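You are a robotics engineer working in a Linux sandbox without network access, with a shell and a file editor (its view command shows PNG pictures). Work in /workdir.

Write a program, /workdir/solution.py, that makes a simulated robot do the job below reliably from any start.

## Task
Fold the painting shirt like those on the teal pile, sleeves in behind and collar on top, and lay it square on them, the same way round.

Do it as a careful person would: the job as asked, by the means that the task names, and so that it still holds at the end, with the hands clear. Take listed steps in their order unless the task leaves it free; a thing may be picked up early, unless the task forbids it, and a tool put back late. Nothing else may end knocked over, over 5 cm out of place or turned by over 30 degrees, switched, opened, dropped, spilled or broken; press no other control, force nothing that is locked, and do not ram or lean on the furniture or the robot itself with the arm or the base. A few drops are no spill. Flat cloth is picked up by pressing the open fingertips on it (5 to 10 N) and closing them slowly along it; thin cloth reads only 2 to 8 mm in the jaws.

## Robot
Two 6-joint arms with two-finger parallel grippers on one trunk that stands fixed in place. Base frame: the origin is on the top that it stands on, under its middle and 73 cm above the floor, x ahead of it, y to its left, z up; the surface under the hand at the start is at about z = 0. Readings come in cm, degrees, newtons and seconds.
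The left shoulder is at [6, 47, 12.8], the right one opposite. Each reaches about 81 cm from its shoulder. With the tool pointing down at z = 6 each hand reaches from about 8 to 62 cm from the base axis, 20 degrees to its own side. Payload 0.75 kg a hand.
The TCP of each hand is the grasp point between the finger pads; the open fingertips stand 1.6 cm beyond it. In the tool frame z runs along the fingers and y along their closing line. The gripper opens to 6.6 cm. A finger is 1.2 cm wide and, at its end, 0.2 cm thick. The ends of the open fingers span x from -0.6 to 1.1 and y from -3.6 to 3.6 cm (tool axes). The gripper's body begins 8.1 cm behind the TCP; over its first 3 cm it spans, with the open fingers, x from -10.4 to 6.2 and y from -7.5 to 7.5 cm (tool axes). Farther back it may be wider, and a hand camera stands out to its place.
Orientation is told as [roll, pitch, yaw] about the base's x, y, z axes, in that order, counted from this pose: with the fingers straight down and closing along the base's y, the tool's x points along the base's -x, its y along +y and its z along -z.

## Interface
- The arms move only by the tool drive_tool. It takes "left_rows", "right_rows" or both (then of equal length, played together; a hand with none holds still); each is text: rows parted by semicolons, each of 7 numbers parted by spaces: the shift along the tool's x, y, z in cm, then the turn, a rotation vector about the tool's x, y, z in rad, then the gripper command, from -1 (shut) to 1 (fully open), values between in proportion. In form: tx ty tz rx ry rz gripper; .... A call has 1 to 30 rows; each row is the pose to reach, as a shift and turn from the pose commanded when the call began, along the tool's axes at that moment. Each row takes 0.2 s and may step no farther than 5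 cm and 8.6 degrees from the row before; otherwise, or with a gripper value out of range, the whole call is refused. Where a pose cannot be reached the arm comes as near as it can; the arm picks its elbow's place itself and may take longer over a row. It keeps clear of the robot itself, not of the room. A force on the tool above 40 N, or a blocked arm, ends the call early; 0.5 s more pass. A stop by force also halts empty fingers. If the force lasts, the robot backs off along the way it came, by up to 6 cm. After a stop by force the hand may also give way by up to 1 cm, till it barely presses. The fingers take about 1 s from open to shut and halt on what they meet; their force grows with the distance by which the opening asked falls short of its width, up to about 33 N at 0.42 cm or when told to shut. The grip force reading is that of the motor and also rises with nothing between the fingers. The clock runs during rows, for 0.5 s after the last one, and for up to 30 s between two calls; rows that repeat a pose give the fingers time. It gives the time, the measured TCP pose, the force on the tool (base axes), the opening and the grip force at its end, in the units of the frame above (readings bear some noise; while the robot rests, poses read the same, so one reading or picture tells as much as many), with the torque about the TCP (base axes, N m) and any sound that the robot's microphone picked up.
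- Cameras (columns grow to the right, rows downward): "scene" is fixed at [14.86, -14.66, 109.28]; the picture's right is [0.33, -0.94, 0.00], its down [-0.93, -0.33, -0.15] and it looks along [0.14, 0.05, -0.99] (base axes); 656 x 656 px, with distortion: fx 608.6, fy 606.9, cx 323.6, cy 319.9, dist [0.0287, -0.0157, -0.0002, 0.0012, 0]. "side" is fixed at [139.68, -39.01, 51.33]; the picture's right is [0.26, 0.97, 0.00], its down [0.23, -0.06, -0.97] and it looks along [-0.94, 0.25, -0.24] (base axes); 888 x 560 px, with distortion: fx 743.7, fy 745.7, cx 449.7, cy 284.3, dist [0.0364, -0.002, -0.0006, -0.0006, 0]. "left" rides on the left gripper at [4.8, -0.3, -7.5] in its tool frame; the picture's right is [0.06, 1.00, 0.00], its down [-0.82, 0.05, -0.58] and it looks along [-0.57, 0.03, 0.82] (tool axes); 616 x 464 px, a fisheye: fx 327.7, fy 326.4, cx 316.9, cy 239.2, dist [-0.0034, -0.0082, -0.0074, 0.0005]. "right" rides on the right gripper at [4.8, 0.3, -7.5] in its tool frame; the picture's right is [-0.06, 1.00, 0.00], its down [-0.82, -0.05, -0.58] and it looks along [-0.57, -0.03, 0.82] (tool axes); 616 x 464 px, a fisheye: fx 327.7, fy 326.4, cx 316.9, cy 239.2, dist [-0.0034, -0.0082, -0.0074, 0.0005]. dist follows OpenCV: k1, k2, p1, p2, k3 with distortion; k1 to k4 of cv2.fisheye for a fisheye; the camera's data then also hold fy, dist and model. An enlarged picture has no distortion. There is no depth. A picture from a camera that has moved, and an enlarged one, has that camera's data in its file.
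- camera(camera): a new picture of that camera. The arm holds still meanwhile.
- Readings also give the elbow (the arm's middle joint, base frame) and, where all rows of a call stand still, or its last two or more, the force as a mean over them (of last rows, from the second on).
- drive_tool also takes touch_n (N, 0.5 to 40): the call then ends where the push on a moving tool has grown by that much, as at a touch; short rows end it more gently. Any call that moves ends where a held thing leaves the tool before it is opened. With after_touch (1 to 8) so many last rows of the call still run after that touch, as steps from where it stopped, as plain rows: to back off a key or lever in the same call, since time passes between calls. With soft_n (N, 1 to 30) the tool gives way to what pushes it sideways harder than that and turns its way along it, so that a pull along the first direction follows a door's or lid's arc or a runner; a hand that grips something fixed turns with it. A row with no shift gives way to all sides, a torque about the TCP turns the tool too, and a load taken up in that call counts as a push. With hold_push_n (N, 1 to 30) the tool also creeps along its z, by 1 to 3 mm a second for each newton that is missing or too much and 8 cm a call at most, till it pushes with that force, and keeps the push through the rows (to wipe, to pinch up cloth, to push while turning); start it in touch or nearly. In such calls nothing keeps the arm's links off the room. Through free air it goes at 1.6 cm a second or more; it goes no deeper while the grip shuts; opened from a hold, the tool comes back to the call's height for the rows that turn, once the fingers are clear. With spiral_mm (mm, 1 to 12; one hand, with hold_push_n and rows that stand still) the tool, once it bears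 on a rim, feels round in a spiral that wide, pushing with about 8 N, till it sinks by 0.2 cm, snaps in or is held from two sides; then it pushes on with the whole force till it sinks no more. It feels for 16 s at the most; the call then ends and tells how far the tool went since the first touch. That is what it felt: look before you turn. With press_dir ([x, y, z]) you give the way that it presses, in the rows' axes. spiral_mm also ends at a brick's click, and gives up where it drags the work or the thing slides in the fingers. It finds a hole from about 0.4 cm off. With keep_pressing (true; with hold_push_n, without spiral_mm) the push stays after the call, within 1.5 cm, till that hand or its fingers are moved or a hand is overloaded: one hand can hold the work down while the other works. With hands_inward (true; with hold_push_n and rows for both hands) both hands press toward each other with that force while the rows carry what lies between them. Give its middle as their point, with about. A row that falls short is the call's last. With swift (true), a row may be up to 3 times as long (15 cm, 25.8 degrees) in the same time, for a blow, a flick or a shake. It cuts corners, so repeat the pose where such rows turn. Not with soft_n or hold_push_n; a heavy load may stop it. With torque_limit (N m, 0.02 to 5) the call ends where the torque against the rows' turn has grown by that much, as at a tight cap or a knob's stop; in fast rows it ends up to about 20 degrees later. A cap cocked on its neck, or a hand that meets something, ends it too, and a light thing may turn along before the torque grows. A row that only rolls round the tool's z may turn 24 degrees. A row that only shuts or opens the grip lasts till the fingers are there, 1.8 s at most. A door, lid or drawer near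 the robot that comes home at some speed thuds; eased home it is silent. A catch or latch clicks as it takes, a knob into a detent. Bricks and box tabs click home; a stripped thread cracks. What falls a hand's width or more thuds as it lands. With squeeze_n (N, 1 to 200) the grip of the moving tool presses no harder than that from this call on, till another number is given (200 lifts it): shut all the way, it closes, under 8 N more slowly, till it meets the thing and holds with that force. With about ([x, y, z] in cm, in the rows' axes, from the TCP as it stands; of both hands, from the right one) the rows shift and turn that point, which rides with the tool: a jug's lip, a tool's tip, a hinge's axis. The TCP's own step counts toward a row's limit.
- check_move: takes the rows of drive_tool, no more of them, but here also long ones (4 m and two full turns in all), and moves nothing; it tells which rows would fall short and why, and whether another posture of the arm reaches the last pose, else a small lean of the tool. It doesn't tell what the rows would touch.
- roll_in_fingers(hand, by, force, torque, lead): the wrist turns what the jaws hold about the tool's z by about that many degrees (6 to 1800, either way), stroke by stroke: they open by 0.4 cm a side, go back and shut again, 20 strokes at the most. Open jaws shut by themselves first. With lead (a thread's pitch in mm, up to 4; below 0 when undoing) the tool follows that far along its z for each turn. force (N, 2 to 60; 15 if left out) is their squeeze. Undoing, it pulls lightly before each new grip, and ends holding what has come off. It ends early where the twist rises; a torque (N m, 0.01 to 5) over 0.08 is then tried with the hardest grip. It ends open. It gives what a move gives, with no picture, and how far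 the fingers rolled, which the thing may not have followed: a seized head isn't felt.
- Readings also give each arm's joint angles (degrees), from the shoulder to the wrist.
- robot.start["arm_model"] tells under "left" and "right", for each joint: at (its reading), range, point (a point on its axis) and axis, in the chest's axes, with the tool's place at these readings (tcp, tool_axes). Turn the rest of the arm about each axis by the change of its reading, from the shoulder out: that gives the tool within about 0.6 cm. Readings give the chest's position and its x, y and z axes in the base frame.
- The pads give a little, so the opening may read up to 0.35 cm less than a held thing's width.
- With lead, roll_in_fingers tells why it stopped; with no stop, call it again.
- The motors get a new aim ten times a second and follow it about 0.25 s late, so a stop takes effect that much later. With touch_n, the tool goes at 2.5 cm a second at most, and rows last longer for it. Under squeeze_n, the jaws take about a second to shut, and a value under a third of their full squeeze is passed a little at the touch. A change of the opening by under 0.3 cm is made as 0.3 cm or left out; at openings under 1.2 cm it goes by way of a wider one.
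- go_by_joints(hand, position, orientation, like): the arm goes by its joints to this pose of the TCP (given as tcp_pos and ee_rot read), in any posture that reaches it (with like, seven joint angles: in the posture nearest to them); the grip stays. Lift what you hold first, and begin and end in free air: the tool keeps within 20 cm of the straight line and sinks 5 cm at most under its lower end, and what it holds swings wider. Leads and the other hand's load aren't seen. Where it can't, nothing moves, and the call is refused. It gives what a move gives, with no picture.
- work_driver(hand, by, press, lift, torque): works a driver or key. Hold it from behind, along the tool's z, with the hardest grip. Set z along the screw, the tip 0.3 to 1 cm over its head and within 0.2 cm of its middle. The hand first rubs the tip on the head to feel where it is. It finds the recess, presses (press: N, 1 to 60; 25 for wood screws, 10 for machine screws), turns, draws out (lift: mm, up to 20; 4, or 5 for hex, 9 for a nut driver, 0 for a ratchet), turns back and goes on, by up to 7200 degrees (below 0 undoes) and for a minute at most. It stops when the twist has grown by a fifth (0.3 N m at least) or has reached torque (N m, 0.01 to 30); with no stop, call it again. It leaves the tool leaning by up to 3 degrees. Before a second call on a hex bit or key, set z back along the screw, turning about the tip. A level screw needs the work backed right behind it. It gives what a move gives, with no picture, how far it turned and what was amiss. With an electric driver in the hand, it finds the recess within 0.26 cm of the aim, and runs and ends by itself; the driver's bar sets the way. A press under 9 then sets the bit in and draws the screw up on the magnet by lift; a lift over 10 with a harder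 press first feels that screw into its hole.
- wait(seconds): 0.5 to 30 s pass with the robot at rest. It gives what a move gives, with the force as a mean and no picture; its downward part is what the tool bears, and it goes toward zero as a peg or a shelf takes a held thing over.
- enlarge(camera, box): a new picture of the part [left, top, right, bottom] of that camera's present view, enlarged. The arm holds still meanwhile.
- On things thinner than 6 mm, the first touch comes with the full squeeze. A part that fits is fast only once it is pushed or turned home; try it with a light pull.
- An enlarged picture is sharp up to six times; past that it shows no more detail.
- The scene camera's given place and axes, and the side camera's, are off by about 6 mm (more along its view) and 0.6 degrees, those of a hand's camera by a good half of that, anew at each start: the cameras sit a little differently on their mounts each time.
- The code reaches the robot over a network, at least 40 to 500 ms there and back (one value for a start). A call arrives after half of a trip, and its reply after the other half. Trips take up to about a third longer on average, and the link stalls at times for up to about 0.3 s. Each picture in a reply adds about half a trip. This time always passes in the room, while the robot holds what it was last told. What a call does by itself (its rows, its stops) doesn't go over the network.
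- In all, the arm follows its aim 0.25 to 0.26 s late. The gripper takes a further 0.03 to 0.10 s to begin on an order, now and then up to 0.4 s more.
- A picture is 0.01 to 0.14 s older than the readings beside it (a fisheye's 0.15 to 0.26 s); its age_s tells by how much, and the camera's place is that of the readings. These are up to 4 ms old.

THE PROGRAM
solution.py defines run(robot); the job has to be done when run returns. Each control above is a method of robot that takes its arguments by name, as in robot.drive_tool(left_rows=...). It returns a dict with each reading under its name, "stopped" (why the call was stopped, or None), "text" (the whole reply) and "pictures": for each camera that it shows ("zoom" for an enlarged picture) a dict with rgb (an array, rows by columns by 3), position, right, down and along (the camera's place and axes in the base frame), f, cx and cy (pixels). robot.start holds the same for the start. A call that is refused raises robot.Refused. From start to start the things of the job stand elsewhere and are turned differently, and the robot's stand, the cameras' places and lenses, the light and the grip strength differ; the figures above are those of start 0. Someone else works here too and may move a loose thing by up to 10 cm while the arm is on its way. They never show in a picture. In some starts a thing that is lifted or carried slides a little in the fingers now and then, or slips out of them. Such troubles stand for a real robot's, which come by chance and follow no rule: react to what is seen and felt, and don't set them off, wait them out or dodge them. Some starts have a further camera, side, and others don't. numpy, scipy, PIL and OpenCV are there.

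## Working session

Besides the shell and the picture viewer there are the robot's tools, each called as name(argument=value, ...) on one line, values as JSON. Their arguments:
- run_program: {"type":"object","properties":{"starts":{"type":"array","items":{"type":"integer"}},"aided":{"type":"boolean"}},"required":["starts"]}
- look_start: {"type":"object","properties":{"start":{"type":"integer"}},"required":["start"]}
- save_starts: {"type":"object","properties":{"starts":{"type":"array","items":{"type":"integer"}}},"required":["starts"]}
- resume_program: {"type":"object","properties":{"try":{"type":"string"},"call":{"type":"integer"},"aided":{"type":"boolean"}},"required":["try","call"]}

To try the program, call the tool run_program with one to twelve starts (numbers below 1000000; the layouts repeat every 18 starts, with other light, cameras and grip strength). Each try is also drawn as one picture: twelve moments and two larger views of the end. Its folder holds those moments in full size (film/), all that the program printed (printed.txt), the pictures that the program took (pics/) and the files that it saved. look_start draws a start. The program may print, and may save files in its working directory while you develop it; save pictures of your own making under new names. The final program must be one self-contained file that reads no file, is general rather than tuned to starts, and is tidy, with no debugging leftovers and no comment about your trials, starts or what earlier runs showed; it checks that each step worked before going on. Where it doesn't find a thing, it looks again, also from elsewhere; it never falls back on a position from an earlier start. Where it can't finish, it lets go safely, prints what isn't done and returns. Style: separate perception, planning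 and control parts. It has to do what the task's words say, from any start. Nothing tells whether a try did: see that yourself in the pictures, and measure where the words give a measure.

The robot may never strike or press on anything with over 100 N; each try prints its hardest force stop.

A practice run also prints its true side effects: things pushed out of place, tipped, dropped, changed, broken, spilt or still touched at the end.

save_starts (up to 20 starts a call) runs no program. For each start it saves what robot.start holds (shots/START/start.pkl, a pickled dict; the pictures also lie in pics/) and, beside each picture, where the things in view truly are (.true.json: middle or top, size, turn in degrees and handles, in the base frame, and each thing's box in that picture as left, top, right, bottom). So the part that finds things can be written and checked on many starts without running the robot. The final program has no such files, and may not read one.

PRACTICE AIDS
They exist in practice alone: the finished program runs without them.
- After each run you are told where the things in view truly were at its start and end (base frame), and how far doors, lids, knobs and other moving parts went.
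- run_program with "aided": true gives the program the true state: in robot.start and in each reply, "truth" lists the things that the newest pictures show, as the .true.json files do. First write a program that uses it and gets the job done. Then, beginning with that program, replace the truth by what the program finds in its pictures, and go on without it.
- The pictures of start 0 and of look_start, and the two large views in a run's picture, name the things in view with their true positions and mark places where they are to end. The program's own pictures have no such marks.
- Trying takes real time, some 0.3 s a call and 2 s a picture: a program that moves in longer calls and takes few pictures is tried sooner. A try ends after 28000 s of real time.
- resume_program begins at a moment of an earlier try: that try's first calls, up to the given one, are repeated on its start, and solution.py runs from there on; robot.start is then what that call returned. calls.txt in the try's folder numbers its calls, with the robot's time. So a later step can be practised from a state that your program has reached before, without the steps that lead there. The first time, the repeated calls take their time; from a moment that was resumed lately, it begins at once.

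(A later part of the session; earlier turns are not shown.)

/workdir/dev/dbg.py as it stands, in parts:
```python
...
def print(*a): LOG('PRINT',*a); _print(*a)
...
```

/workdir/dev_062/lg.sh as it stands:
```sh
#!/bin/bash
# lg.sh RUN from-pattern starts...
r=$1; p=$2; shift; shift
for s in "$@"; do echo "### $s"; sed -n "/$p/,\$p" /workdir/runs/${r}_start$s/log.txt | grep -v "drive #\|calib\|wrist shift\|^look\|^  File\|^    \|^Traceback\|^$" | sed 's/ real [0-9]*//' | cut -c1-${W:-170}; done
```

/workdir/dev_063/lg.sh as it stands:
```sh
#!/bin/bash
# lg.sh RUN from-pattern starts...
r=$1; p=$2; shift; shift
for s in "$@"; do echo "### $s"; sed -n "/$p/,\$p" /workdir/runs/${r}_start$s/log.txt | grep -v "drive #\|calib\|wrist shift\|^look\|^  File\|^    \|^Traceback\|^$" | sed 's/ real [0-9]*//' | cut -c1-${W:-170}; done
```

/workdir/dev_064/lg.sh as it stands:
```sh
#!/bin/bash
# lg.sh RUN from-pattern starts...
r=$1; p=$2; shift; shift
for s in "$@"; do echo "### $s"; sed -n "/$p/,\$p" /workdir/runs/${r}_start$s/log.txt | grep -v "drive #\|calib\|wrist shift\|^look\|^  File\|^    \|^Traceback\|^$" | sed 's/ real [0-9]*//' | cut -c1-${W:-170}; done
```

View /workdir/dev/m1.png

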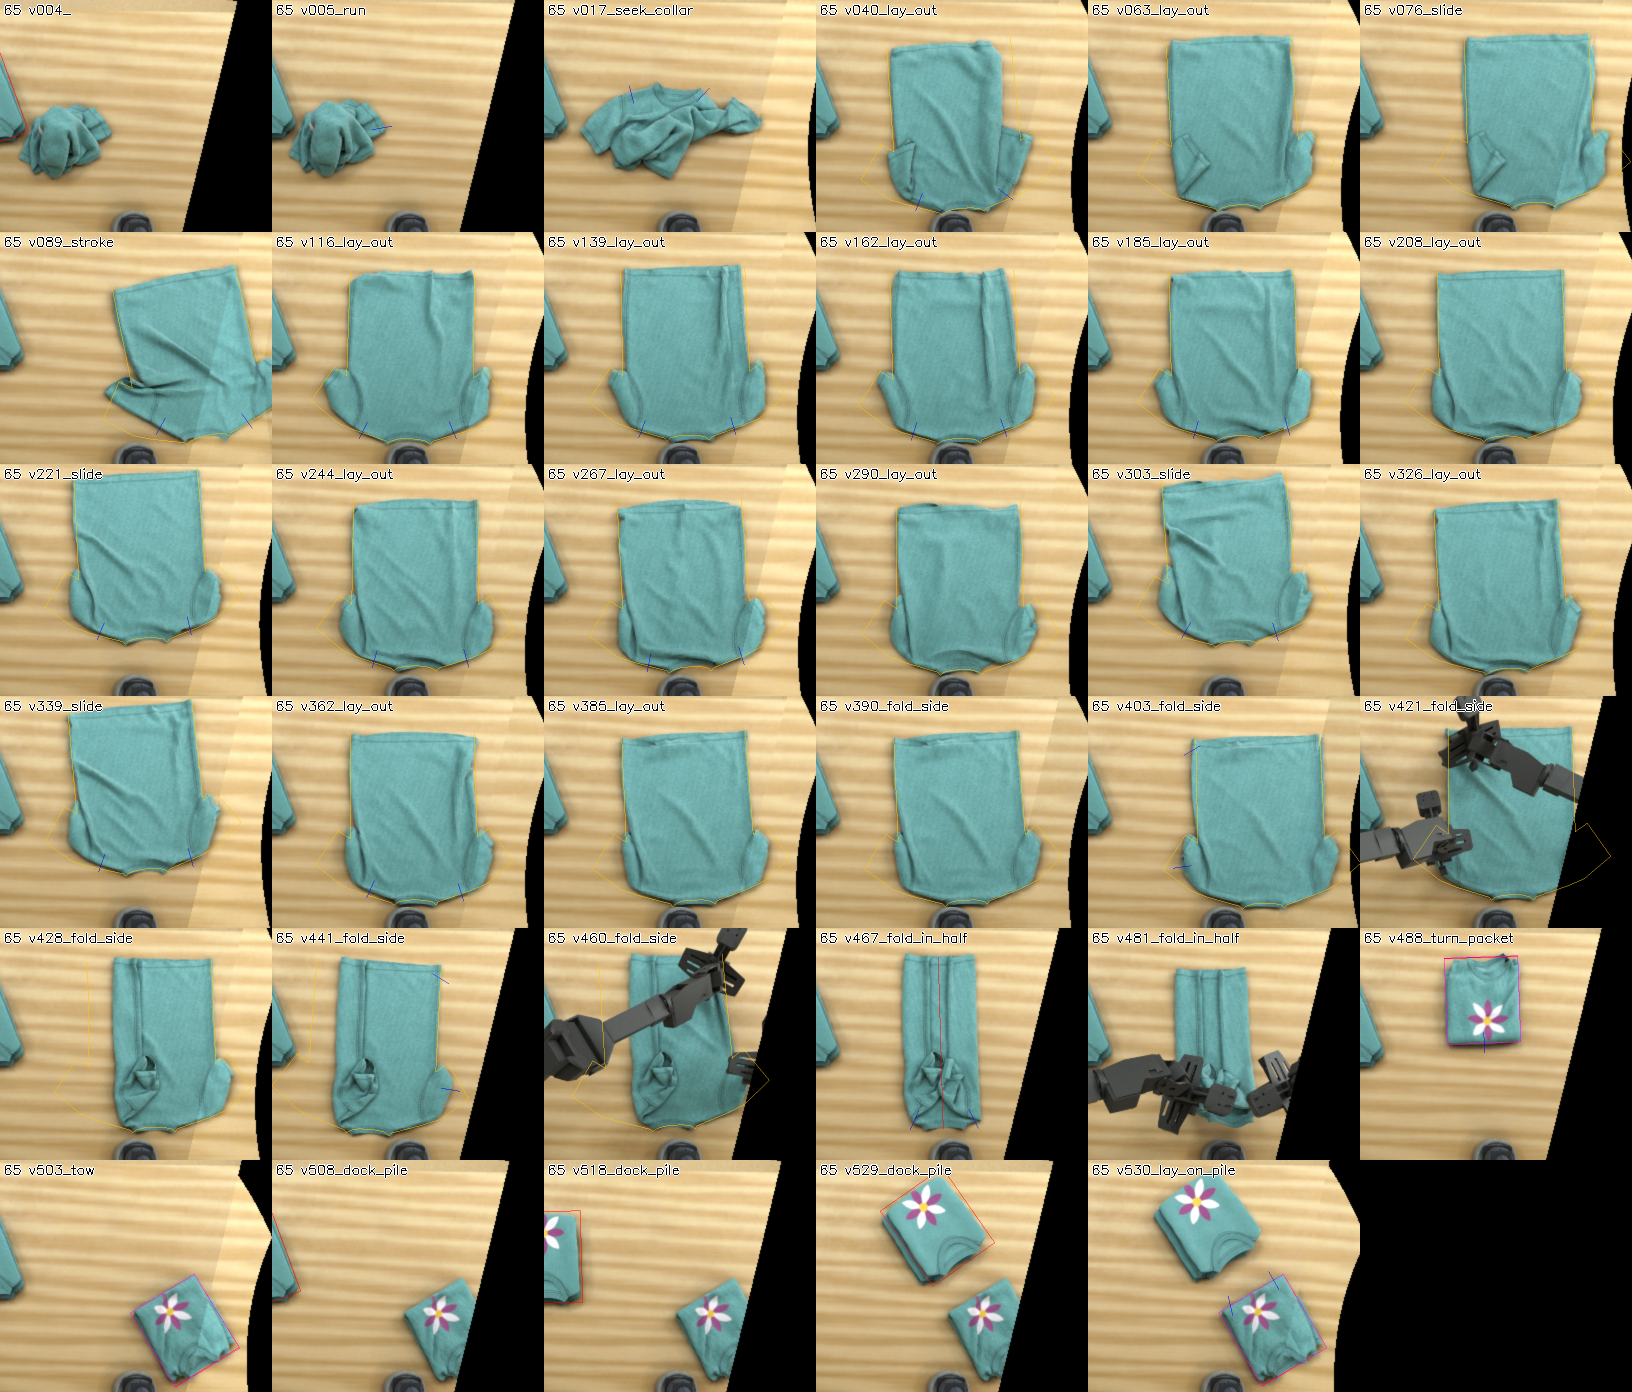

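```bash
cd /workdir; W=220 dev/lg.sh 064 "== fold_side" 78 | grep -v "shift\|^neck\|^SPREAD" | head -60; ONLY=78 B=0,60,-36,36 S=0.42 C=7 python3 dev/b.py 064 "" 99
```

```text
### 78
== fold_side #94 t172
FIT [5.6,2.0,-0.8] cuffs [[12.1,18.2],[11.1,-19.8]]
-- slide #99 t176
FIT [5.7,-8.6,1.0] cuffs [[10.8,22.6],[11.6,-18.8]]
  pinched l[16.4,11.9,0.1] want[16.4,12.0] lean[0.0,0.0] o0.34
  pinched r[46.6,5.6,0.6] want[46.6,5.5] lean[30.0,16.0] o0.34
FIT [7.0,-1.1,-6.1] cuffs [[5.3,18.0],[1.6,-2.4]]
HELD [7.0,-1.1,-6.1] goal [5.8,-3.0,0.0] true mid[26.7,-4.7,0.4] corners[[48.3,10.3,2.6],[48.3,-18.2,0.2],[18.3,-23.9,0.1],[16.0,17.2,2.3]] neck[7.4,-5.9,0.2] top3.2 open0.94
== fold_side #134 t238
FIT [6.6,-6.7,4.3] cuffs [[4.8,13.8],[9.7,-20.1]]
SIDE off the line 0.50 askew 1.71 uneven 0.37 [13.9,12.3,10.9,10.2,9.2,8.3,6.8] [16.8,20.2,20.4,15.9,16.1,15.3,15.3]
CHECK the first side isn't folded well off the line 0.50 askew 1.71 uneven 0.37
PRINT This attempt has failed: the first side isn't folded well (askew)
== let_go #145 t253
== run #146 t255
FIT [7.5,-14.2,13.8] cuffs [[7.6,20.3],[11.0,-15.3]]
OPEN body 11.03 sleeves 0.99 collar 1.67 wrinkles 1.60 beyond 0.03
PRINT Spreading anew: the left hand can't reach [ 9.8 -1.4  0. ]
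== let_go #155 t265
FIT [7.4,-14.1,13.4] cuffs [[7.8,20.2],[11.2,-15.4]]
OPEN body 11.51 sleeves 0.98 collar 1.64 wrinkles 1.57 beyond 0.03
PRINT Spreading anew: the left hand can't reach [ 9.7 -1.2  0. ]
== let_go #165 t277
FIT [7.4,-14.1,13.4] cuffs [[7.7,20.2],[11.2,-15.4]]
OPEN body 11.41 sleeves 0.98 collar 1.65 wrinkles 1.60 beyond 0.03
== reposition #175 t289
  pinched l[46.8,0.7,0.7] want[46.9,0.6] lean[8.0,-16.0] o0.54
FIT [50.4,2.4,-160.6] cuffs [[4.5,10.1],[2.0,-11.1]]
OPEN body 15.94 sleeves 1.53 collar 2.05 wrinkles 3.30 beyond 0.03
REACHES 10.5 11.5
== lay_out #195 t316
  pinched l[44.1,9.7,0.6] want[44.1,9.7] lean[12.0,-5.0] o0.48
  pinched r[49.1,-5.9,0.3] want[48.9,-6.0] lean[10.0,17.0] o0.48
FIT [3.9,-9.6,17.7] cuffs [[8.2,17.1],[23.9,-13.1]]
OPEN body 16.38 sleeves 1.22 collar 2.64 wrinkles 3.98 beyond 0.00
== turn_round #218 t359
PRINT Spreading anew: the left hand can't reach [ 8.1 -0.4  0. ]
== let_go #218 t359
FIT [3.9,-7.0,14.1] cuffs [[6.5,15.0],[23.8,-14.0]]
OPEN body 15.52 sleeves 1.13 collar 2.87 wrinkles 3.86 beyond 0.02
== turn_round #224 t366
REACHES 15.5 9.5
  pinched l[7.9,3.9,0.8] want[7.8,4.4] lean[-22.0,-46.0] o0.10
  pinched r[10.6,-11.1,0.3] want[10.6,-11.4] lean[-14.0,8.0] o0.34
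  pinched l[8.9,4.1,0.5] want[8.8,4.1] lean[-16.0,-48.0] o0.61
REACHES 15.0 9.5
== lay_out #247 t408
  pinched l[22.2,0.6,0.3] want[22.1,0.6] lean[8.0,-9.0] o0.51
  pinched r[40.2,-5.0,0.5] want[40.2,-5.0] lean[-10.0,5.0] o0.41
FIT [1.3,-6.9,16.7] cuffs [[13.7,16.8],[5.8,-15.4]]
OPEN body 11.01 sleeves 0.98 collar 2.81 wrinkles 2.06 beyond 0.49
remedies ['left', 'brush'] {1: 8.0, -1: np.float64(16.0)}
-- slide #274 t456
FIT [8.9,-2.4,-16.1] cuffs [[18.1,17.2],[6.4,-20.4]]
OPEN body 7.07 sleeves 0.79 collar 1.76 wrinkles 0.34 beyond 0.20
remedies [] {1: np.float64(14.5), -1: np.float64(17.0)}
REACHES 14.5 17.0
== lay_out #291 t483
  pinched l[19.1,5.6,0.4] want[19.1,5.8] lean[-6.0,-12.0] o0.48
```

View /workdir/dev/m1.png

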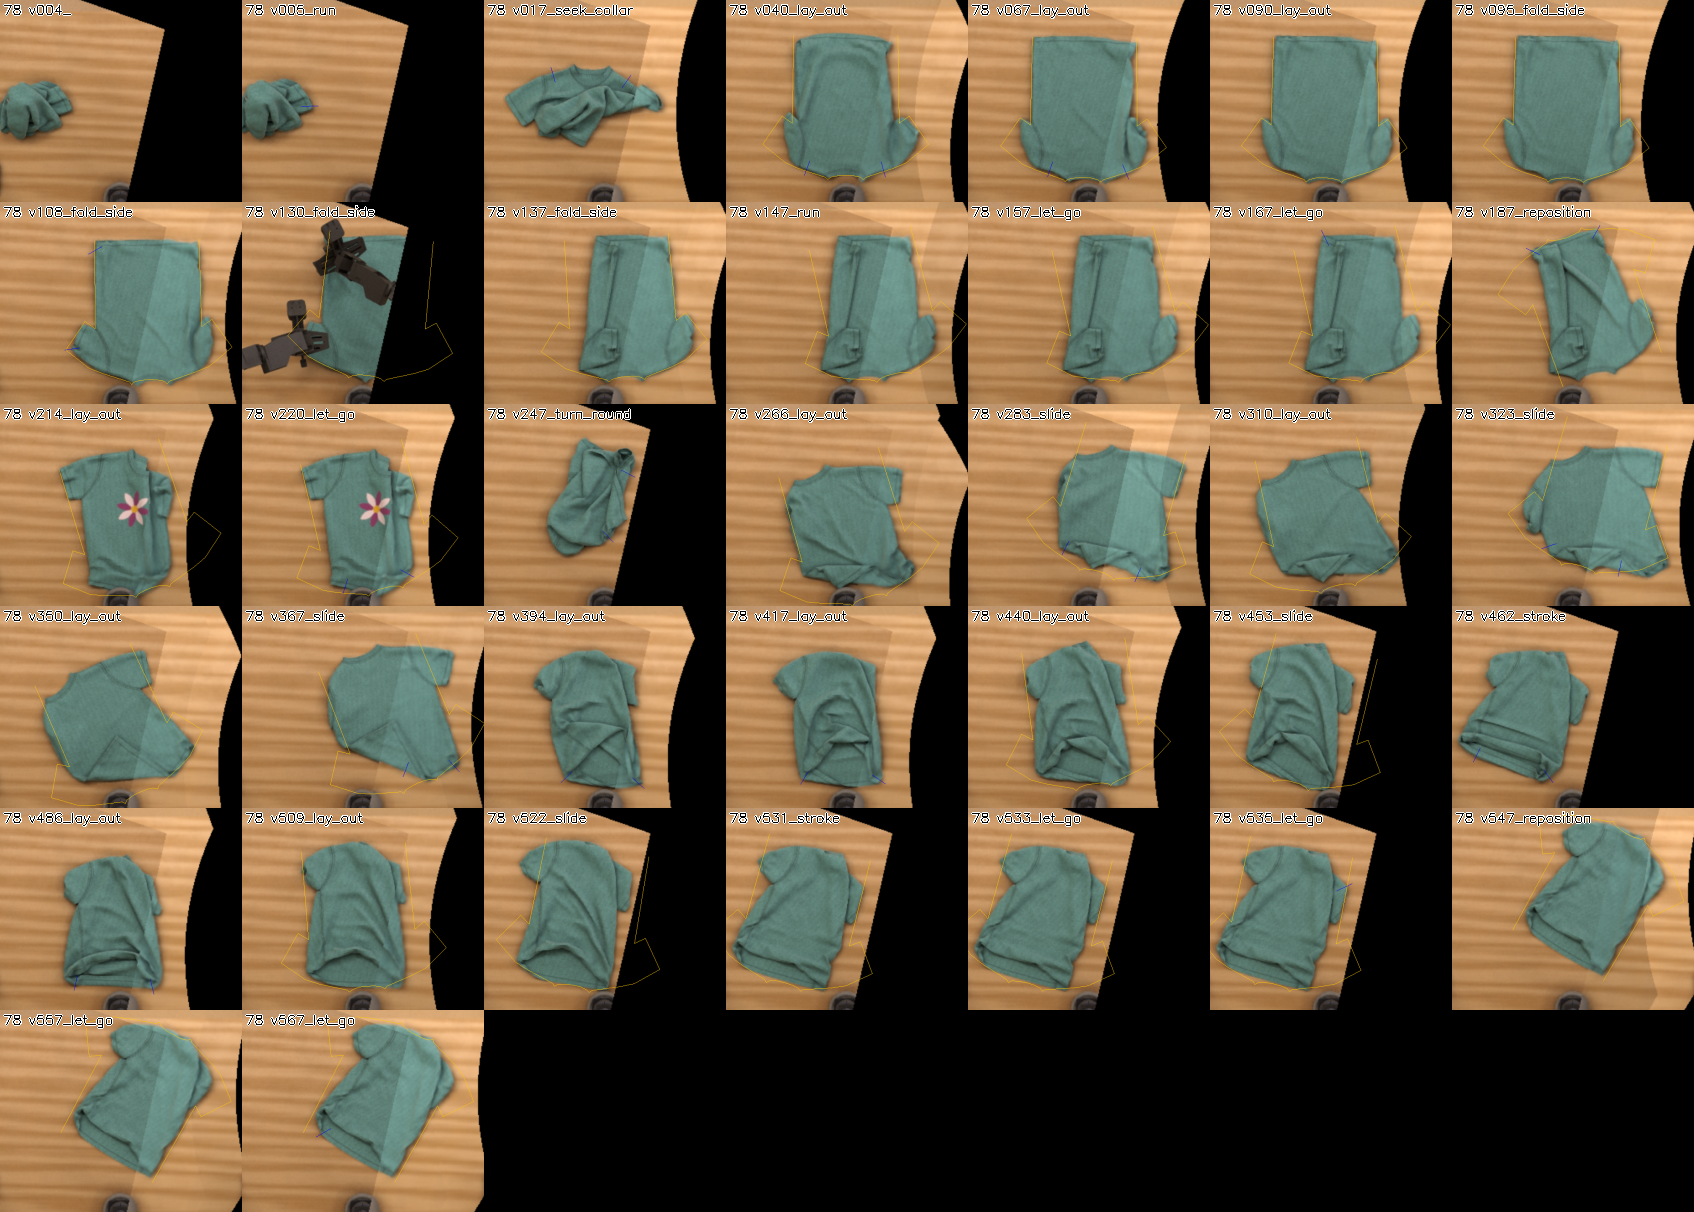

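```bash
cd /workdir; grep "^look\|^neck\|^SPREAD\|^== \|^OPEN" runs/064_start78/log.txt | sed -n '22,140p' | sed 's/true mid.*neck/neck/; s/ real.*//' | cut -c1-110 | paste -sd' ' | sed 's/ == /\n== /g; s/ look/\n   look/g' | cut -c1-260
```

```text
== fold_side #94 t172
   look #99 area 1358 neck[6.0,1.1,0.2] top2.5 open0.91
   look #116 area 1384 neck[5.9,-9.9,0.2] top2.5 open0.92
== fold_side #134 t238
   look #145 area 1118 neck[7.3,-5.9,0.2] top3.4 open0.74
== let_go #145 t253
== run #146 t255
   look #155 area 1117 neck[7.3,-5.9,0.2] top3.4 open0.74 neck [6.7,-6.0,2.9] 0.19 SPREAD [7.5,-14.2,13.8] OPEN body 11.03 sleeves 0.99 collar 1.67 wrinkles 1.60 beyond 0.03
== let_go #155 t265
   look #165 area 1117 neck[7.3,-5.9,0.2] top3.4 open0.74 neck [6.7,-6.0,3.0] 0.20 SPREAD [7.4,-14.1,13.4] OPEN body 11.51 sleeves 0.98 collar 1.64 wrinkles 1.57 beyond 0.03
== let_go #165 t277
   look #175 area 1118 neck[7.3,-5.9,0.2] top3.4 open0.74 neck [6.7,-5.9,2.6] 0.18 SPREAD [7.4,-14.1,13.4] OPEN body 11.41 sleeves 0.98 collar 1.65 wrinkles 1.60 beyond 0.03
== reposition #175 t289
   look #195 area 1042 neck[8.5,-6.9,0.2] top3.1 open0.7 neck [7.9,-7.2,11.2] 0.15 SPREAD [50.4,2.4,-160.6] OPEN body 15.94 sleeves 1.53 collar 2.05 wrinkles 3.30 beyond 0.03
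== lay_out #195 t316
   look #218 area 1021 neck[42.8,-8.0,1.0] top3.3 open0.68 neck [3.4,-0.0,-9.3] 0.39 SPREAD [3.9,-9.6,17.7] OPEN body 16.38 sleeves 1.22 collar 2.64 wrinkles 3.98 beyond 0.00
== turn_round #218 t359
== let_go #218 t359
   look #224 area 1020 neck[42.8,-8.0,1.0] top3.3 open0.68 neck [3.4,0.1,-9.6] 0.40 SPREAD [3.9,-7.0,14.1] OPEN body 15.52 sleeves 1.13 collar 2.87 wrinkles 3.86 beyond 0.02
== turn_round #224 t366
   look #247 area 578 neck[24.4,6.4,0.2] top4.9 open0.39 neck [48.2,-0.8,166.6] 0.30
== lay_out #247 t408
   look #274 area 1069 neck[37.9,10.1,0.2] top3.0 open0.71 neck [39.2,10.7,-153.5] 0.24 SPREAD [1.3,-6.9,16.7] OPEN body 11.01 sleeves 0.98 collar 2.81 wrinkles 2.06 beyond 0.49
   look #291 area 1125 neck[44.7,-2.2,0.2] top2.9 open0.75 neck [46.2,-1.6,-165.8] 0.21 SPREAD [8.9,-2.4,-16.1] OPEN body 7.07 sleeves 0.79 collar 1.76 wrinkles 0.34 beyond 0.20
== lay_out #291 t483
   look #314 area 1160 neck[38.5,14.8,0.2] top2.9 open0.77 neck [40.0,15.7,-145.1] 0.17 SPREAD [4.6,-2.3,12.9] OPEN body 7.40 sleeves 0.75 collar 2.22 wrinkles 0.25 beyond 0.30
   look #331 area 1236 neck[43.4,0.6,0.2] top3.7 open0.82 neck [45.0,1.3,-157.3] 0.15 SPREAD [10.6,-1.8,-15.6] OPEN body 7.03 sleeves 0.41 collar 1.69 wrinkles 0.19 beyond 0.57
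== lay_out #331 t552
   look #358 area 1161 neck[34.6,17.6,0.2] top2.6 open0.77 neck [36.0,18.3,-134.8] 0.19 SPREAD [3.3,-6.2,24.1] OPEN body 10.66 sleeves 0.76 collar 1.69 wrinkles 0.49 beyond 0.31
   look #375 area 1177 neck[44.7,0.0,0.2] top2.7 open0.78 neck [46.3,0.6,-158.4] 0.18 SPREAD [6.1,-17.2,21.7] OPEN body 13.24 sleeves 1.18 collar 1.03 wrinkles 0.46 beyond 1.79
== lay_out #375 t628
   look #398 area 961 neck[45.6,0.8,0.2] top3.8 open0.64 neck [45.0,-2.6,157.2] 0.42 SPREAD [6.0,1.2,7.1] OPEN body 15.77 sleeves 1.40 collar 4.11 wrinkles 4.69 beyond 0.21
== lay_out #398 t673
   look #421 area 978 neck[45.3,1.7,0.9] top3.9 open0.64 neck [27.3,-9.8,96.0] 0.42 SPREAD [6.4,0.9,7.8] OPEN body 13.96 sleeves 1.37 collar 5.15 wrinkles 5.20 beyond 0.15
== lay_out #421 t716
   look #444 area 1020 neck[48.5,1.5,0.6] top3.6 open0.68 neck [45.7,-4.3,143.5] 0.33 SPREAD [5.7,-1.5,8.1] OPEN body 13.57 sleeves 1.41 collar 4.70 wrinkles 5.32 beyond 0.00
   look #453 area 1043 neck[48.1,3.2,0.5] top3.5 open0.7 neck [44.0,-2.2,133.2] 0.31 SPREAD [6.3,11.8,-14.3] OPEN body 11.71 sleeves 1.35 collar 4.86 wrinkles 6.13 beyond 0.80
   look #462 area 995 neck[45.6,3.9,0.5] top3.4 open0.67 neck [40.7,-0.9,125.1] 0.31 SPREAD [10.3,17.6,-11.3] OPEN body 13.47 sleeves 1.19 collar 5.97 wrinkles 0.91 beyond 0.09
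== lay_out #462 t798
   look #490 area 975 neck[45.1,-1.5,0.5] top3.7 open0.64 neck [5.9,-3.0,-2.0] 0.45 SPREAD [6.6,1.5,2.7] OPEN body 14.08 sleeves 1.14 collar 7.26 wrinkles 3.46 beyond 0.23
== lay_out #490 t852
   look #513 area 1117 neck[47.3,-0.8,0.2] top3.5 open0.74 neck [46.3,-6.4,143.5] 0.40 SPREAD [5.5,-1.4,5.5] OPEN body 11.49 sleeves 1.41 collar 4.71 wrinkles 4.42 beyond 0.00
   look #522 area 1129 neck[47.0,2.1,0.2] top3.5 open0.75 neck [44.9,-3.5,137.2] 0.34 SPREAD [5.9,9.7,-10.3] OPEN body 10.92 sleeves 1.52 collar 4.85 wrinkles 4.21 beyond 0.96
   look #531 area 1113 neck[45.8,1.8,0.5] top3.1 open0.75 neck [13.1,3.3,69.7] 0.32 SPREAD [6.6,18.8,-14.7] OPEN body 8.49 sleeves 1.34 collar 4.01 wrinkles 1.70 beyond 0.00
== let_go #531 t934
   look #533 area 1113 neck[45.8,1.8,0.5] top3.1 open0.75 neck [13.1,3.3,69.7] 0.32 SPREAD [6.6,18.8,-14.7] OPEN body 8.52 sleeves 1.34 collar 4.07 wrinkles 1.68 beyond 0.00
== let_go #533 t936
   look #535 area 1113 neck[45.8,1.8,0.5] top3.1 open0.75 neck [13.1,3.3,69.7] 0.32 SPREAD [6.3,17.3,-11.8] OPEN body 9.70 sleeves 1.01 collar 3.80 wrinkles 1.63 beyond 0.00
== reposition #535 t937
```

```bash
cd /workdir; cat > dev/t27.py <<'E'
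import sys,glob,re,json,numpy as np
rows=[]
for run in sys.argv[1:]:
  for d in sorted(glob.glob('runs/%s_start*'%run)):
    L=open(d+'/log.txt').read().splitlines()
    for i,l in enumerate(L):
        m=re.match(r'HELD (\S+) goal (\S+) true mid(\S+) corners(\S+) neck(\S+)',l)
        if not m: continue
        est,goal,mid,cor,neck=[np.array(json.loads(g)) for g in m.groups()]
        first=goal[2]==0
        free=cor[1] if first else cor[0]
        # the two hem corners
        hems=cor[:2]; low=hems[np.argmin(hems[:,1])] if first else hems[np.argmax(hems[:,1])]
        pre=[x for x in L[:i] if x.startswith('FIT')][-2]
        cuffs=json.loads(pre.split('cuffs ')[1]); cuff=cuffs[0 if first else 1]
        nxt=next((x for x in L[i:] if x.startswith('SIDE' if first else 'STRIP')),'')
        if first:
            hd=np.degrees(np.arctan2(*(low[:2]-neck[:2])[::-1]))+np.degrees(np.arctan2(15.5,41.6))
        else: hd=np.nan
        rows.append((first,est[1]-neck[1],goal[1]-neck[1],est[2]-hd,goal[2]-hd))
        print(d[5:],'1' if first else '2','est',est,'neck',neck[:2],'hd %.1f'%hd,'cuff',cuff,'dy %.1f'%(est[1]-neck[1]),nxt[:48] if first else nxt[22:70])
R=np.array(rows,float)
for f in (1,0):
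    r=R[R[:,0]==f]; print(f,len(r),'mean',np.round(r.mean(0),2),'sd',np.round(r.std(0),2))
E
python3 dev/t27.py 062 063 064 | cut -c1-170
```

```text
062_start38 1 est [ 6.6 -5.8  2.6] neck [ 7.9 -6.7] hd 7.3 cuff [12.3, 22.2] dy 0.9 SIDE off the line 0.25 askew 0.16 uneven 0.19 [8
062_start38 2 est [7.1 1.  3.5] neck [8.4 0.7] hd nan cuff [10.2, -24.2] dy 0.3 dth 0.57 bulge 0.46 dent 0.33 length -0.53 [9.1,
062_start39 1 est [ 6.9 -4.8  0.6] neck [ 7.4 -5.5] hd 3.3 cuff [12.2, 22.0] dy 0.7 SIDE off the line 0.24 askew 0.32 uneven 0.14 [1
062_start39 2 est [6.8 0.7 4.1] neck [7.3 1.4] hd nan cuff [11.0, -23.8] dy -0.7 dth 0.23 bulge 0.22 dent 0.23 length 0.37 [9.6,9
062_start40 1 est [ 6.8 -6.5  4.4] neck [ 7.4 -5.5] hd 3.2 cuff [12.4, 21.2] dy -1.0 SIDE off the line 0.18 askew 0.35 uneven 0.27 [8
062_start40 2 est [7.  1.1 4.2] neck [7.6 2.4] hd nan cuff [10.2, -24.1] dy -1.3 dth 0.09 bulge 0.08 dent 0.22 length -0.07 [9.2,
062_start41 1 est [ 7.1 -6.4  3.6] neck [ 8.2 -5.7] hd 4.5 cuff [11.9, 21.8] dy -0.7 SIDE off the line 0.07 askew 1.13 uneven 0.27 [8
062_start41 1 est [ 7.  -7.6  4.9] neck [ 7.4 -6.3] hd 5.9 cuff [16.6, 18.7] dy -1.3 SIDE off the line 0.31 askew 1.36 uneven 0.21 [8
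062_start41 1 est [ 7.  -6.1  3.8] neck [ 7.4 -4.7] hd 2.8 cuff [18.3, 17.9] dy -1.4 
062_start42 1 est [ 6.9 -4.8  1.5] neck [ 7.9 -5.5] hd 3.5 cuff [9.9, 23.6] dy 0.7 SIDE off the line 0.42 askew 0.12 uneven 0.27 [8
062_start42 2 est [6.4 1.  4.4] neck [7.6 1.4] hd nan cuff [10.4, -23.8] dy -0.4 dth 0.14 bulge 0.17 dent 0.33 length 0.13 [8.5,9
062_start43 1 est [ 6.3 -4.7  1.7] neck [ 7.1 -5.9] hd 2.2 cuff [10.3, 24.0] dy 1.2 SIDE off the line 0.05 askew 0.00 uneven 0.55 [8
062_start43 2 est [6.8 1.1 3.1] neck [7.7 0.3] hd nan cuff [10.6, -24.2] dy 0.8 dth 0.02 bulge 0.26 dent 0.24 length 0.27 [8.8,9
062_start44 1 est [ 7.7 -5.3  1.5] neck [ 8.8 -5.6] hd 3.0 cuff [11.6, 22.4] dy 0.3 SIDE off the line 0.08 askew 0.03 uneven 0.18 [9
062_start44 2 est [6.8 1.6 3.1] neck [8.2 1.9] hd nan cuff [10.0, -24.1] dy -0.3 dth 0.14 bulge 0.61 dent 0.27 length 0.07 [8.5,9
062_start45 1 est [ 6.6 -4.4 -0.2] neck [ 7.4 -4.9] hd 3.6 cuff [11.4, 23.1] dy 0.5 SIDE off the line 0.05 askew 0.07 uneven 0.26 [9
062_start45 2 est [6.6 1.3 3.3] neck [7.6 1.8] hd nan cuff [10.6, -24.1] dy -0.5 dth 0.14 bulge 0.50 dent 0.10 length -0.17 [9.1,
062_start46 1 est [ 6.6 -4.9  1.1] neck [ 7.3 -4.7] hd 4.0 cuff [11.3, 23.5] dy -0.2 SIDE off the line 0.20 askew 0.12 uneven 0.32 [8
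062_start46 2 est [7.4 2.6 0.7] neck [8.5 2.5] hd nan cuff [11.1, -23.9] dy 0.1 idth 0.14 bulge 0.50 dent 0.50 length -0.45 [8.3
062_start47 1 est [ 6.5 -4.2  0. ] neck [ 7.3 -4.2] hd 1.8 cuff [11.5, 23.8] dy 0.0 SIDE off the line 0.21 askew 0.42 uneven 0.25 [9
062_start47 2 est [7.1 0.9 5.2] neck [8.3 2.1] hd nan cuff [10.7, -24.3] dy -1.2 dth 0.39 bulge 0.15 dent 0.14 length 0.47 [8.7,9
062_start48 1 est [ 6.6 -4.1 -0.4] neck [ 7.4 -4.2] hd 1.1 cuff [11.4, 23.0] dy 0.1 SIDE off the line 0.14 askew 0.29 uneven 0.25 [9
062_start48 2 est [6.9 0.9 4.6] neck [7.7 2.1] hd nan cuff [10.6, -24.1] dy -1.2 dth 0.18 bulge 0.14 dent 0.25 length 0.20 [9.3,9
062_start49 1 est [ 6.6 -3.4 -1.2] neck [ 7.5 -4.8] hd 1.2 cuff [10.1, 23.7] dy 1.4 SIDE off the line 0.11 askew 0.46 uneven 0.22 [1
062_start49 2 est [6.8 1.5 2.5] neck [7.7 1.7] hd nan cuff [10.2, -24.2] dy -0.2 dth 0.23 bulge 0.22 dent 0.17 length 0.20 [9.0,9
062_start49 2 est [7.1 0.6 4.4] neck [8.  1.3] hd nan cuff [10.2, -24.1] dy -0.7 dth 0.23 bulge 0.22 dent 0.17 length 0.20 [9.0,9
063_start50 1 est [ 6.6 -6.2  2.9] neck [ 7.5 -6.7] hd 4.9 cuff [12.3, 21.2] dy 0.5 SIDE off the line 0.04 askew 0.24 uneven 0.47 [8
063_start50 2 est [6.7 1.  5.1] neck [7.8 0.9] hd nan cuff [11.3, -24.1] dy 0.1 dth 0.00 bulge 0.25 dent 0.22 length 0.20 [9.0,9
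063_start51 1 est [ 6.9 -4.2 -1.1] neck [ 8.1 -4.6] hd 0.8 cuff [11.0, 23.9] dy 0.4 SIDE off the line 0.30 askew 0.24 uneven 0.43 [8
063_start51 2 est [6.7 1.1 3.9] neck [7.9 1.7] hd nan cuff [10.6, -24.2] dy -0.6 dth 0.23 bulge 0.44 dent 0.27 length -0.10 [8.4,
063_start52 1 est [ 7.2 -5.2  1.6] neck [ 8.2 -6.5] hd 3.8 cuff [11.6, 22.0] dy 1.3 SIDE off the line 0.08 askew 0.06 uneven 0.19 [9
063_start52 2 est [7.1 1.6 4.5] neck [8.1 1.6] hd nan cuff [12.1, -23.7] dy 0.0 dth 0.23 bulge 0.17 dent 0.17 length 0.07 [9.6,9
063_start53 1 est [ 6.6 -5.9  3. ] neck [ 7.  -6.5] hd 9.2 cuff [10.5, 22.5] dy 0.6 SIDE off the line 0.07 askew 0.18 uneven 0.40 [9
063_start53 2 est [6.3 0.3 5.5] neck [7.  0.8] hd nan cuff [11.1, -24.2] dy -0.5 dth 0.09 bulge 0.14 dent 0.18 length 0.10 [8.9,9
063_start54 1 est [ 7.1 -5.3  0.9] neck [ 8.3 -5.3] hd 3.2 cuff [12.4, 23.4] dy 0.0 SIDE off the line 0.01 askew 0.00 uneven 0.18 [9
063_start54 2 est [ 7.1 -0.5  7.8] neck [8.2 1.5] hd nan cuff [10.8, -24.8] dy -2.0 dth 0.05 bulge 0.33 dent 0.60 length -0.13 [9.5,
063_start55 1 est [ 6.7 -4.5  0.8] neck [ 7.8 -4.4] hd 3.1 cuff [12.2, 22.8] dy -0.1 SIDE off the line 0.27 askew 0.40 uneven 0.29 [7
063_start55 2 est [6.7 2.1 1.6] neck [7.6 3.1] hd nan cuff [9.0, -23.2] dy -1.0 idth 0.14 bulge 0.78 dent 0.40 length -0.13 [8.2
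063_start56 1 est [ 7.2 -5.8  2.9] neck [ 8.6 -6.3] hd 5.0 cuff [11.5, 22.8] dy 0.5 SIDE off the line 0.05 askew 0.22 uneven 0.18 [8
063_start56 2 est [7.6 1.6 2.6] neck [9.1 2.4] hd nan cuff [10.4, -23.9] dy -0.8 dth 0.14 bulge 0.11 dent 0.17 length -0.48 [8.8,
063_start57 1 est [ 7.1 -7.6  5.9] neck [ 7.7 -7.1] hd 8.8 cuff [12.2, 20.2] dy -0.5 SIDE off the line 0.24 askew 0.16 uneven 0.24 [8
063_start57 2 est [ 5.8 -0.1  6.5] neck [6.5 0.9] hd nan cuff [9.9, -24.4] dy -1.0 idth 0.14 bulge 0.22 dent 0.33 length 0.13 [8.7,
063_start58 1 est [ 7.1 -6.1  2.7] neck [ 8.3 -4.8] hd 2.9 cuff [13.7, 22.0] dy -1.3 SIDE off the line 0.48 askew 0.06 uneven 0.31 [7
063_start58 2 est [6.7 1.2 3.4] neck [8.2 2. ] hd nan cuff [10.6, -24.3] dy -0.8 dth 0.14 bulge 0.22 dent 0.37 length -0.07 [8.4,
063_start58 1 est [ 7.3 -5.3  2.2] neck [ 8.6 -5.5] hd 4.4 cuff [12.2, 21.9] dy 0.2 SIDE off the line 0.25 askew 0.35 uneven 0.11 [8
063_start58 2 est [6.8 1.4 3.1] neck [8.3 1.7] hd nan cuff [11.2, -23.9] dy -0.3 dth 0.36 bulge 0.19 dent 0.32 length -0.20 [9.0,
063_start59 1 est [ 6.6 -4.1 -0. ] neck [ 7.5 -4.3] hd 3.2 cuff [11.3, 22.1] dy 0.2 SIDE off the line 0.01 askew 0.07 uneven 0.21 [9
063_start59 2 est [6.6 1.4 2.8] neck [7.7 2.3] hd nan cuff [10.2, -24.0] dy -0.9 dth 0.11 bulge 0.26 dent 0.14 length 0.20 [8.9,9
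063_start59 1 est [ 7.1 -5.2  2.2] neck [ 8.1 -5.4] hd 4.1 cuff [11.5, 21.5] dy 0.2 SIDE off the line 0.51 askew 0.14 uneven 0.40 [8
063_start59 2 est [ 6.5 -0.3  5.9] neck [7.3 1.4] hd nan cuff [10.2, -24.0] dy -1.7 dth 0.18 bulge 0.25 dent 0.22 length 0.00 [8.7,9
063_start60 1 est [ 6.5 -6.1  2.2] neck [ 7.1 -6.7] hd 4.1 cuff [10.7, 21.8] dy 0.6 SIDE off the line 0.27 askew 0.32 uneven 0.19 [8
063_start60 2 est [6.4 0.8 3.9] neck [7.  1.2] hd nan cuff [10.7, -24.1] dy -0.4 dth 0.16 bulge 0.38 dent 0.31 length 0.10 [8.7,9
063_start61 1 est [ 7.  -5.6  3. ] neck [ 7.8 -6.7] hd 4.9 cuff [12.1, 22.1] dy 1.1 SIDE off the line 0.24 askew 0.13 uneven 0.15 [9
063_start61 2 est [7.  1.3 3.5] neck [7.8 1.4] hd nan cuff [10.0, -24.1] dy -0.1 dth 0.00 bulge 0.19 dent 0.15 length 0.30 [9.2,9
064_start62 1 est [ 6.9 -6.   2.4] neck [ 7.3 -6.3] hd 2.9 cuff [12.8, 21.7] dy 0.3 SIDE off the line 0.12 askew 0.76 uneven 0.43 [7
064_start62 2 est [7.1 1.6 3.6] neck [7.9 1.5] hd nan cuff [12.2, -23.5] dy 0.1 dth 0.14 bulge 0.28 dent 0.57 length 0.27 [7.6,8
064_start63 1 est [ 6.5 -5.   0.4] neck [ 7.3 -5.8] hd 1.4 cuff [10.5, 22.3] dy 0.8 SIDE off the line 0.30 askew 0.22 uneven 0.14 [8
064_start63 2 est [6.6 0.1 4.8] neck [7.6 0.6] hd nan cuff [10.4, -24.2] dy -0.5 dth 0.23 bulge 0.33 dent 0.23 length -0.10 [9.3,
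064_start64 1 est [ 6.5 -5.8  2.6] neck [ 8. -6.] hd 6.5 cuff [11.9, 22.8] dy 0.2 SIDE off the line 0.26 askew 0.10 uneven 0.28 [8
064_start64 2 est [6.8 0.7 4. ] neck [8.1 0.5] hd nan cuff [10.1, -24.3] dy 0.2 dth 0.66 bulge 0.40 dent 0.49 length -0.50 [8.7,
064_start65 1 est [ 6.9 -4.3  0.8] neck [ 7.3 -4.8] hd 2.9 cuff [11.1, 19.9] dy 0.5 SIDE off the line 0.06 askew 0.05 uneven 0.25 [8
064_start65 2 est [7.3 1.4 4.6] neck [8.1 1.4] hd nan cuff [12.6, -19.8] dy 0.0 dth 0.11 bulge 0.21 dent 0.24 length 0.17 [8.6,9
064_start66 1 est [ 7.2 -5.8  1.9] neck [ 8.4 -6.8] hd 7.6 cuff [11.7, 22.1] dy 1.0 SIDE off the line 0.04 askew 0.07 uneven 0.38 [9
064_start66 2 est [6.7 0.9 5.1] neck [8.  1.2] hd nan cuff [10.8, -24.3] dy -0.3 dth 0.07 bulge 0.49 dent 0.18 length 0.07 [8.8,9
064_start67 1 est [ 6.8 -4.3  0.3] neck [ 7.6 -4.6] hd 2.3 cuff [10.6, 23.1] dy 0.3 SIDE off the line 0.13 askew 0.32 uneven 0.16 [9
064_start67 2 est [3.7 1.1 5.3] neck [7.5 1.9] hd nan cuff [10.2, -23.8] dy -0.8 dth 0.02 bulge 0.26 dent 0.34 length -0.10 [9.2,
064_start70 1 est [ 7.  -4.6  1.2] neck [ 8.  -5.1] hd 2.6 cuff [10.6, 23.5] dy 0.5 SIDE off the line 0.36 askew 0.19 uneven 0.26 [9
064_start70 2 est [7.8 1.3 5.4] neck [9.2 2. ] hd nan cuff [12.2, -23.2] dy -0.7 dth 0.00 bulge 0.25 dent 0.25 length -0.10 [9.2,
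064_start73 1 est [ 7.1 -4.4  0.4] neck [ 8.  -4.9] hd 2.5 cuff [11.6, 23.3] dy 0.5 SIDE off the line 0.07 askew 0.47 uneven 0.21 [1
064_start73 2 est [6.7 1.1 3.9] neck [7.4 2. ] hd nan cuff [10.1, -24.2] dy -0.9 dth 0.09 bulge 0.25 dent 0.35 length 0.10 [9.7,9
064_start74 1 est [ 6.8 -3.7 -0.1] neck [ 8.2 -4.2] hd 3.4 cuff [11.0, 24.0] dy 0.5 SIDE off the line 0.05 askew 0.26 uneven 0.12 [9
064_start74 2 est [ 7.1 -0.8  6.3] neck [8.3 1.5] hd nan cuff [10.2, -24.3] dy -2.3 dth 0.14 bulge 0.33 dent 0.07 length -0.13 [9.3,
064_start76 1 est [ 6.8 -4.7  0.9] neck [ 7.8 -5.1] hd 4.5 cuff [11.7, 21.9] dy 0.4 SIDE off the line 0.01 askew 0.18 uneven 0.17 [9
064_start76 2 est [7.  1.6 3.2] neck [8.2 2. ] hd nan cuff [11.3, -21.6] dy -0.4 dth 0.05 bulge 0.17 dent 0.27 length 0.03 [9.0,9
064_start77 1 est [ 6.9 -4.5  0.9] neck [ 7.5 -4.8] hd 3.7 cuff [9.7, 21.5] dy 0.3 SIDE off the line 0.16 askew 0.09 uneven 0.34 [8
064_start77 2 est [6.7 1.3 2.8] neck [7.4 1.5] hd nan cuff [10.1, -24.4] dy -0.2 dth 0.18 bulge 0.36 dent 0.28 length -0.03 [8.4,
064_start78 1 est [ 7.  -1.1 -6.1] neck [ 7.4 -5.9] hd 3.7 cuff [10.8, 22.6] dy 4.8 SIDE off the line 0.50 askew 1.71 uneven 0.37 [1
1 40 mean [ 1.    0.38  2.48 -2.38 -3.84] sd [0.   0.97 0.84 1.87 1.9 ]
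0 37 mean [ 0.   -0.57 -1.58   nan   nan] sd [0.   0.63 0.6   nan  nan]
```

```bash
cd /workdir; cat > dev/t28.py <<'E'
import sys,glob,re,json,numpy as np
rows=[]
for run in sys.argv[1:]:
  for d in sorted(glob.glob('runs/%s_start*'%run)):
    try: L=open(d+'/log.txt').read().splitlines()
    except: continue
    for i,l in enumerate(L):
        if not l.startswith('neck '): continue
        k=next((x for x in L[i-1:max(i-6,0):-1] if x.startswith('look')),'')
        m=re.search(r'area (\d+).*neck(\[\S+\]) top',k)
        if not m: continue
        A=int(m[1]); tn=np.array(json.loads(m[2]))[:2]
        p=np.array(json.loads(l.split()[1])); mis=float(l.split()[2])
        nx=L[i+1:i+5]; nx=nx[:next((j for j,x in enumerate(nx) if not x.startswith(('FIT','SPREAD','OPEN'))),4)]
        sp=next((np.array(json.loads(x.split()[1])) for x in nx if x.startswith('SPREAD')),None)
        body=next((float(x.split()[2]) for x in nx if x.startswith('OPEN')),np.nan)
        rows.append((d[5:],A,mis,np.linalg.norm(p[:2]-tn),np.nan if sp is None else np.linalg.norm(sp[:2]-tn),body,k.split()[1]))
M=np.array([r[1:6] for r in rows],float)
print(len(M))
for big in (0,1):
  for lo,hi in ((0,.16),(.16,.2),(.2,.23),(.23,.26),(.26,.28),(.28,.305),(.305,.35),(.35,1)):
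    s=(M[:,1]>=lo)&(M[:,1]<hi)&((M[:,0]>900)==big); print('big',big,lo,hi,'n',s.sum(),'neck wrong',(M[s,2]>5).sum(),'spread wrong',(M[s,3]>5).sum(),'both',((M[s,3]>5)&(M[s,2]>5)).sum())
for lo,hi in ((0,1),(1,3),(3,6),(6,9),(9,12),(12,50)):
    s=(M[:,4]>=lo)&(M[:,4]<hi); print('body',lo,hi,'n',s.sum(),'spread wrong',(M[s,3]>5).sum(),'very',(M[s,3]>12).sum())
for r in rows:
    if (r[3]>5 and r[2]<0.305) or (r[4]>5 and '78' not in r[0]): print(r[0],r[6],r[1],'mis %.2f dn %.1f ds %.1f body %.1f'%r[2:6])
E
python3 dev/t28.py 055 056 057 058 059 060 061 062 063 064 | head -90; ls runs/064_start78/pics | head -5; cat dev/lib.py | head -40
```

```text
629
big 0 0 0.16 n 0 neck wrong 0 spread wrong 0 both 0
big 0 0.16 0.2 n 42 neck wrong 0 spread wrong 0 both 0
big 0 0.2 0.23 n 26 neck wrong 0 spread wrong 0 both 0
big 0 0.23 0.26 n 17 neck wrong 0 spread wrong 0 both 0
big 0 0.26 0.28 n 13 neck wrong 1 spread wrong 1 both 0
big 0 0.28 0.305 n 11 neck wrong 5 spread wrong 0 both 0
big 0 0.305 0.35 n 27 neck wrong 6 spread wrong 0 both 0
big 0 0.35 1 n 129 neck wrong 97 spread wrong 0 both 0
big 1 0 0.16 n 27 neck wrong 0 spread wrong 2 both 0
big 1 0.16 0.2 n 76 neck wrong 0 spread wrong 6 both 0
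big 1 0.2 0.23 n 74 neck wrong 0 spread wrong 5 both 0
big 1 0.23 0.26 n 53 neck wrong 2 spread wrong 2 both 0
big 1 0.26 0.28 n 25 neck wrong 0 spread wrong 1 both 0
big 1 0.28 0.305 n 25 neck wrong 3 spread wrong 4 both 0
big 1 0.305 0.35 n 38 neck wrong 13 spread wrong 11 both 7
big 1 0.35 1 n 46 neck wrong 30 spread wrong 26 both 23
body 0 1 n 149 spread wrong 0 very 0
body 1 3 n 53 spread wrong 1 very 0
body 3 6 n 33 spread wrong 1 very 0
body 6 9 n 35 spread wrong 13 very 5
body 9 12 n 46 spread wrong 21 very 13
body 12 50 n 50 spread wrong 22 very 12
055_start10 #176 1098 mis 0.41 dn 31.1 ds 7.4 body 8.8
055_start10 #195 1191 mis 0.40 dn 8.9 ds 11.1 body 3.0
055_start2 #296 681 mis 0.27 dn 2.7 ds 7.6 body 39.1
055_start5 #174 437 mis 0.28 dn 17.8 ds nan body nan
055_start5 #178 437 mis 0.28 dn 17.7 ds nan body nan
055_start5 #182 438 mis 0.28 dn 17.7 ds nan body nan
055_start8 #47 1170 mis 0.21 dn 1.7 ds 6.4 body 8.4
057_start25 #225 1102 mis 0.27 dn 1.0 ds 5.5 body 11.1
057_start25 #234 1104 mis 0.30 dn 0.9 ds 5.1 body 10.8
057_start26 #348 1070 mis 0.35 dn 2.7 ds 38.9 body 13.6
057_start26 #350 1070 mis 0.34 dn 2.7 ds 38.9 body 13.5
057_start26 #352 1069 mis 0.34 dn 2.7 ds 37.9 body 14.6
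057_start26 #364 1104 mis 0.39 dn 10.9 ds 38.3 body 10.6
057_start26 #366 1104 mis 0.40 dn 10.9 ds 38.4 body 10.8
057_start26 #368 1104 mis 0.40 dn 11.0 ds 38.1 body 11.5
057_start26 #380 1097 mis 0.39 dn 10.9 ds 9.2 body 6.4
057_start26 #382 1097 mis 0.39 dn 10.8 ds 38.0 body 10.8
057_start26 #384 1098 mis 0.39 dn 10.9 ds 37.9 body 10.7
057_start27 #329 497 mis 0.29 dn 14.3 ds nan body nan
057_start28 #328 1016 mis 0.23 dn 38.8 ds 3.0 body 11.1
057_start29 #389 1036 mis 0.36 dn 9.9 ds 9.9 body 13.0
057_start29 #395 1036 mis 0.36 dn 9.9 ds 10.2 body 12.7
057_start29 #401 1036 mis 0.36 dn 9.9 ds 9.9 body 13.0
057_start29 #417 1020 mis 0.36 dn 10.0 ds 10.2 body 12.9
057_start29 #423 1021 mis 0.36 dn 10.0 ds 10.0 body 13.2
057_start29 #429 1022 mis 0.36 dn 10.1 ds 10.4 body 13.1
057_start32 #52 1006 mis 0.19 dn 0.9 ds 5.5 body 15.9
057_start35 #297 933 mis 0.29 dn 2.8 ds 6.1 body 17.6
058_start16 #397 1009 mis 0.42 dn 3.3 ds 5.8 body 10.5
058_start20 #187 1090 mis 0.24 dn 1.4 ds 9.5 body 9.9
062_start41 #204 1095 mis 0.20 dn 0.8 ds 5.1 body 10.0
062_start41 #317 1150 mis 0.28 dn 1.0 ds 5.0 body 6.9
062_start41 #326 1142 mis 0.28 dn 0.9 ds 5.1 body 6.9
062_start41 #391 1321 mis 0.30 dn 11.0 ds 1.1 body 0.7
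062_start43 #281 533 mis 0.26 dn 14.6 ds nan body nan
062_start43 #300 1029 mis 0.34 dn 0.6 ds 16.4 body 12.0
062_start43 #302 1029 mis 0.33 dn 0.6 ds 17.2 body 11.1
062_start46 #120 1393 mis 0.29 dn 10.6 ds 0.8 body 0.0
063_start51 #36 1103 mis 0.20 dn 1.4 ds 5.6 body 13.6
063_start55 #496 1124 mis 0.41 dn 17.5 ds 9.4 body 8.5
064_start65 #143 1350 mis 0.30 dn 9.1 ds 1.5 body 0.1
064_start65 #294 1281 mis 0.24 dn 9.5 ds 1.1 body 0.4
064_start78 #247 578 mis 0.30 dn 24.9 ds nan body nan
000_left.json
000_left.png
000_right.json
000_right.png
000_scene.json
import time,glob,sys,json,pickle
sys.path.insert(0,'/workdir/dev')
from geo import load; from mont import mont
exec(''.join(open(f).read() for f in sorted(glob.glob('/workdir/dev/s[0-9]_*.py'))))
def picture(cam,z,box=(0,56,-32,36),k=2):
    px=project(cam,lifted(GRID,z)).astype('f4'); im=cv2.remap(np.ascontiguousarray(cam['rgb'][...,::-1]),px[...,0],px[...,1],cv2.INTER_LINEAR); return im
class Draw:
    def __init__(s,im,box=(0,56,-32,36),k=1.5):
        s.b=box; s.k=k/CELL; i0,i1,j0,j1=[int((v-CORNER[n//2])/CELL) for n,v in enumerate(box)]
        s.im=cv2.resize(im[i0:i1,j0:j1][::-1,::-1],None,fx=k,fy=k)
    def p(s,q): return (int((s.b[3]-q[1]-CELL/2)*s.k),int((s.b[1]-q[0]-CELL/2)*s.k))
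    def dot(s,q,c=(0,0,255),r=2): cv2.circle(s.im,s.p(q),r,c,-1)
    def line(s,P,c=(0,0,255),closed=False): cv2.polylines(s.im,[np.array([s.p(q) for q in P])],closed,c,1)
```

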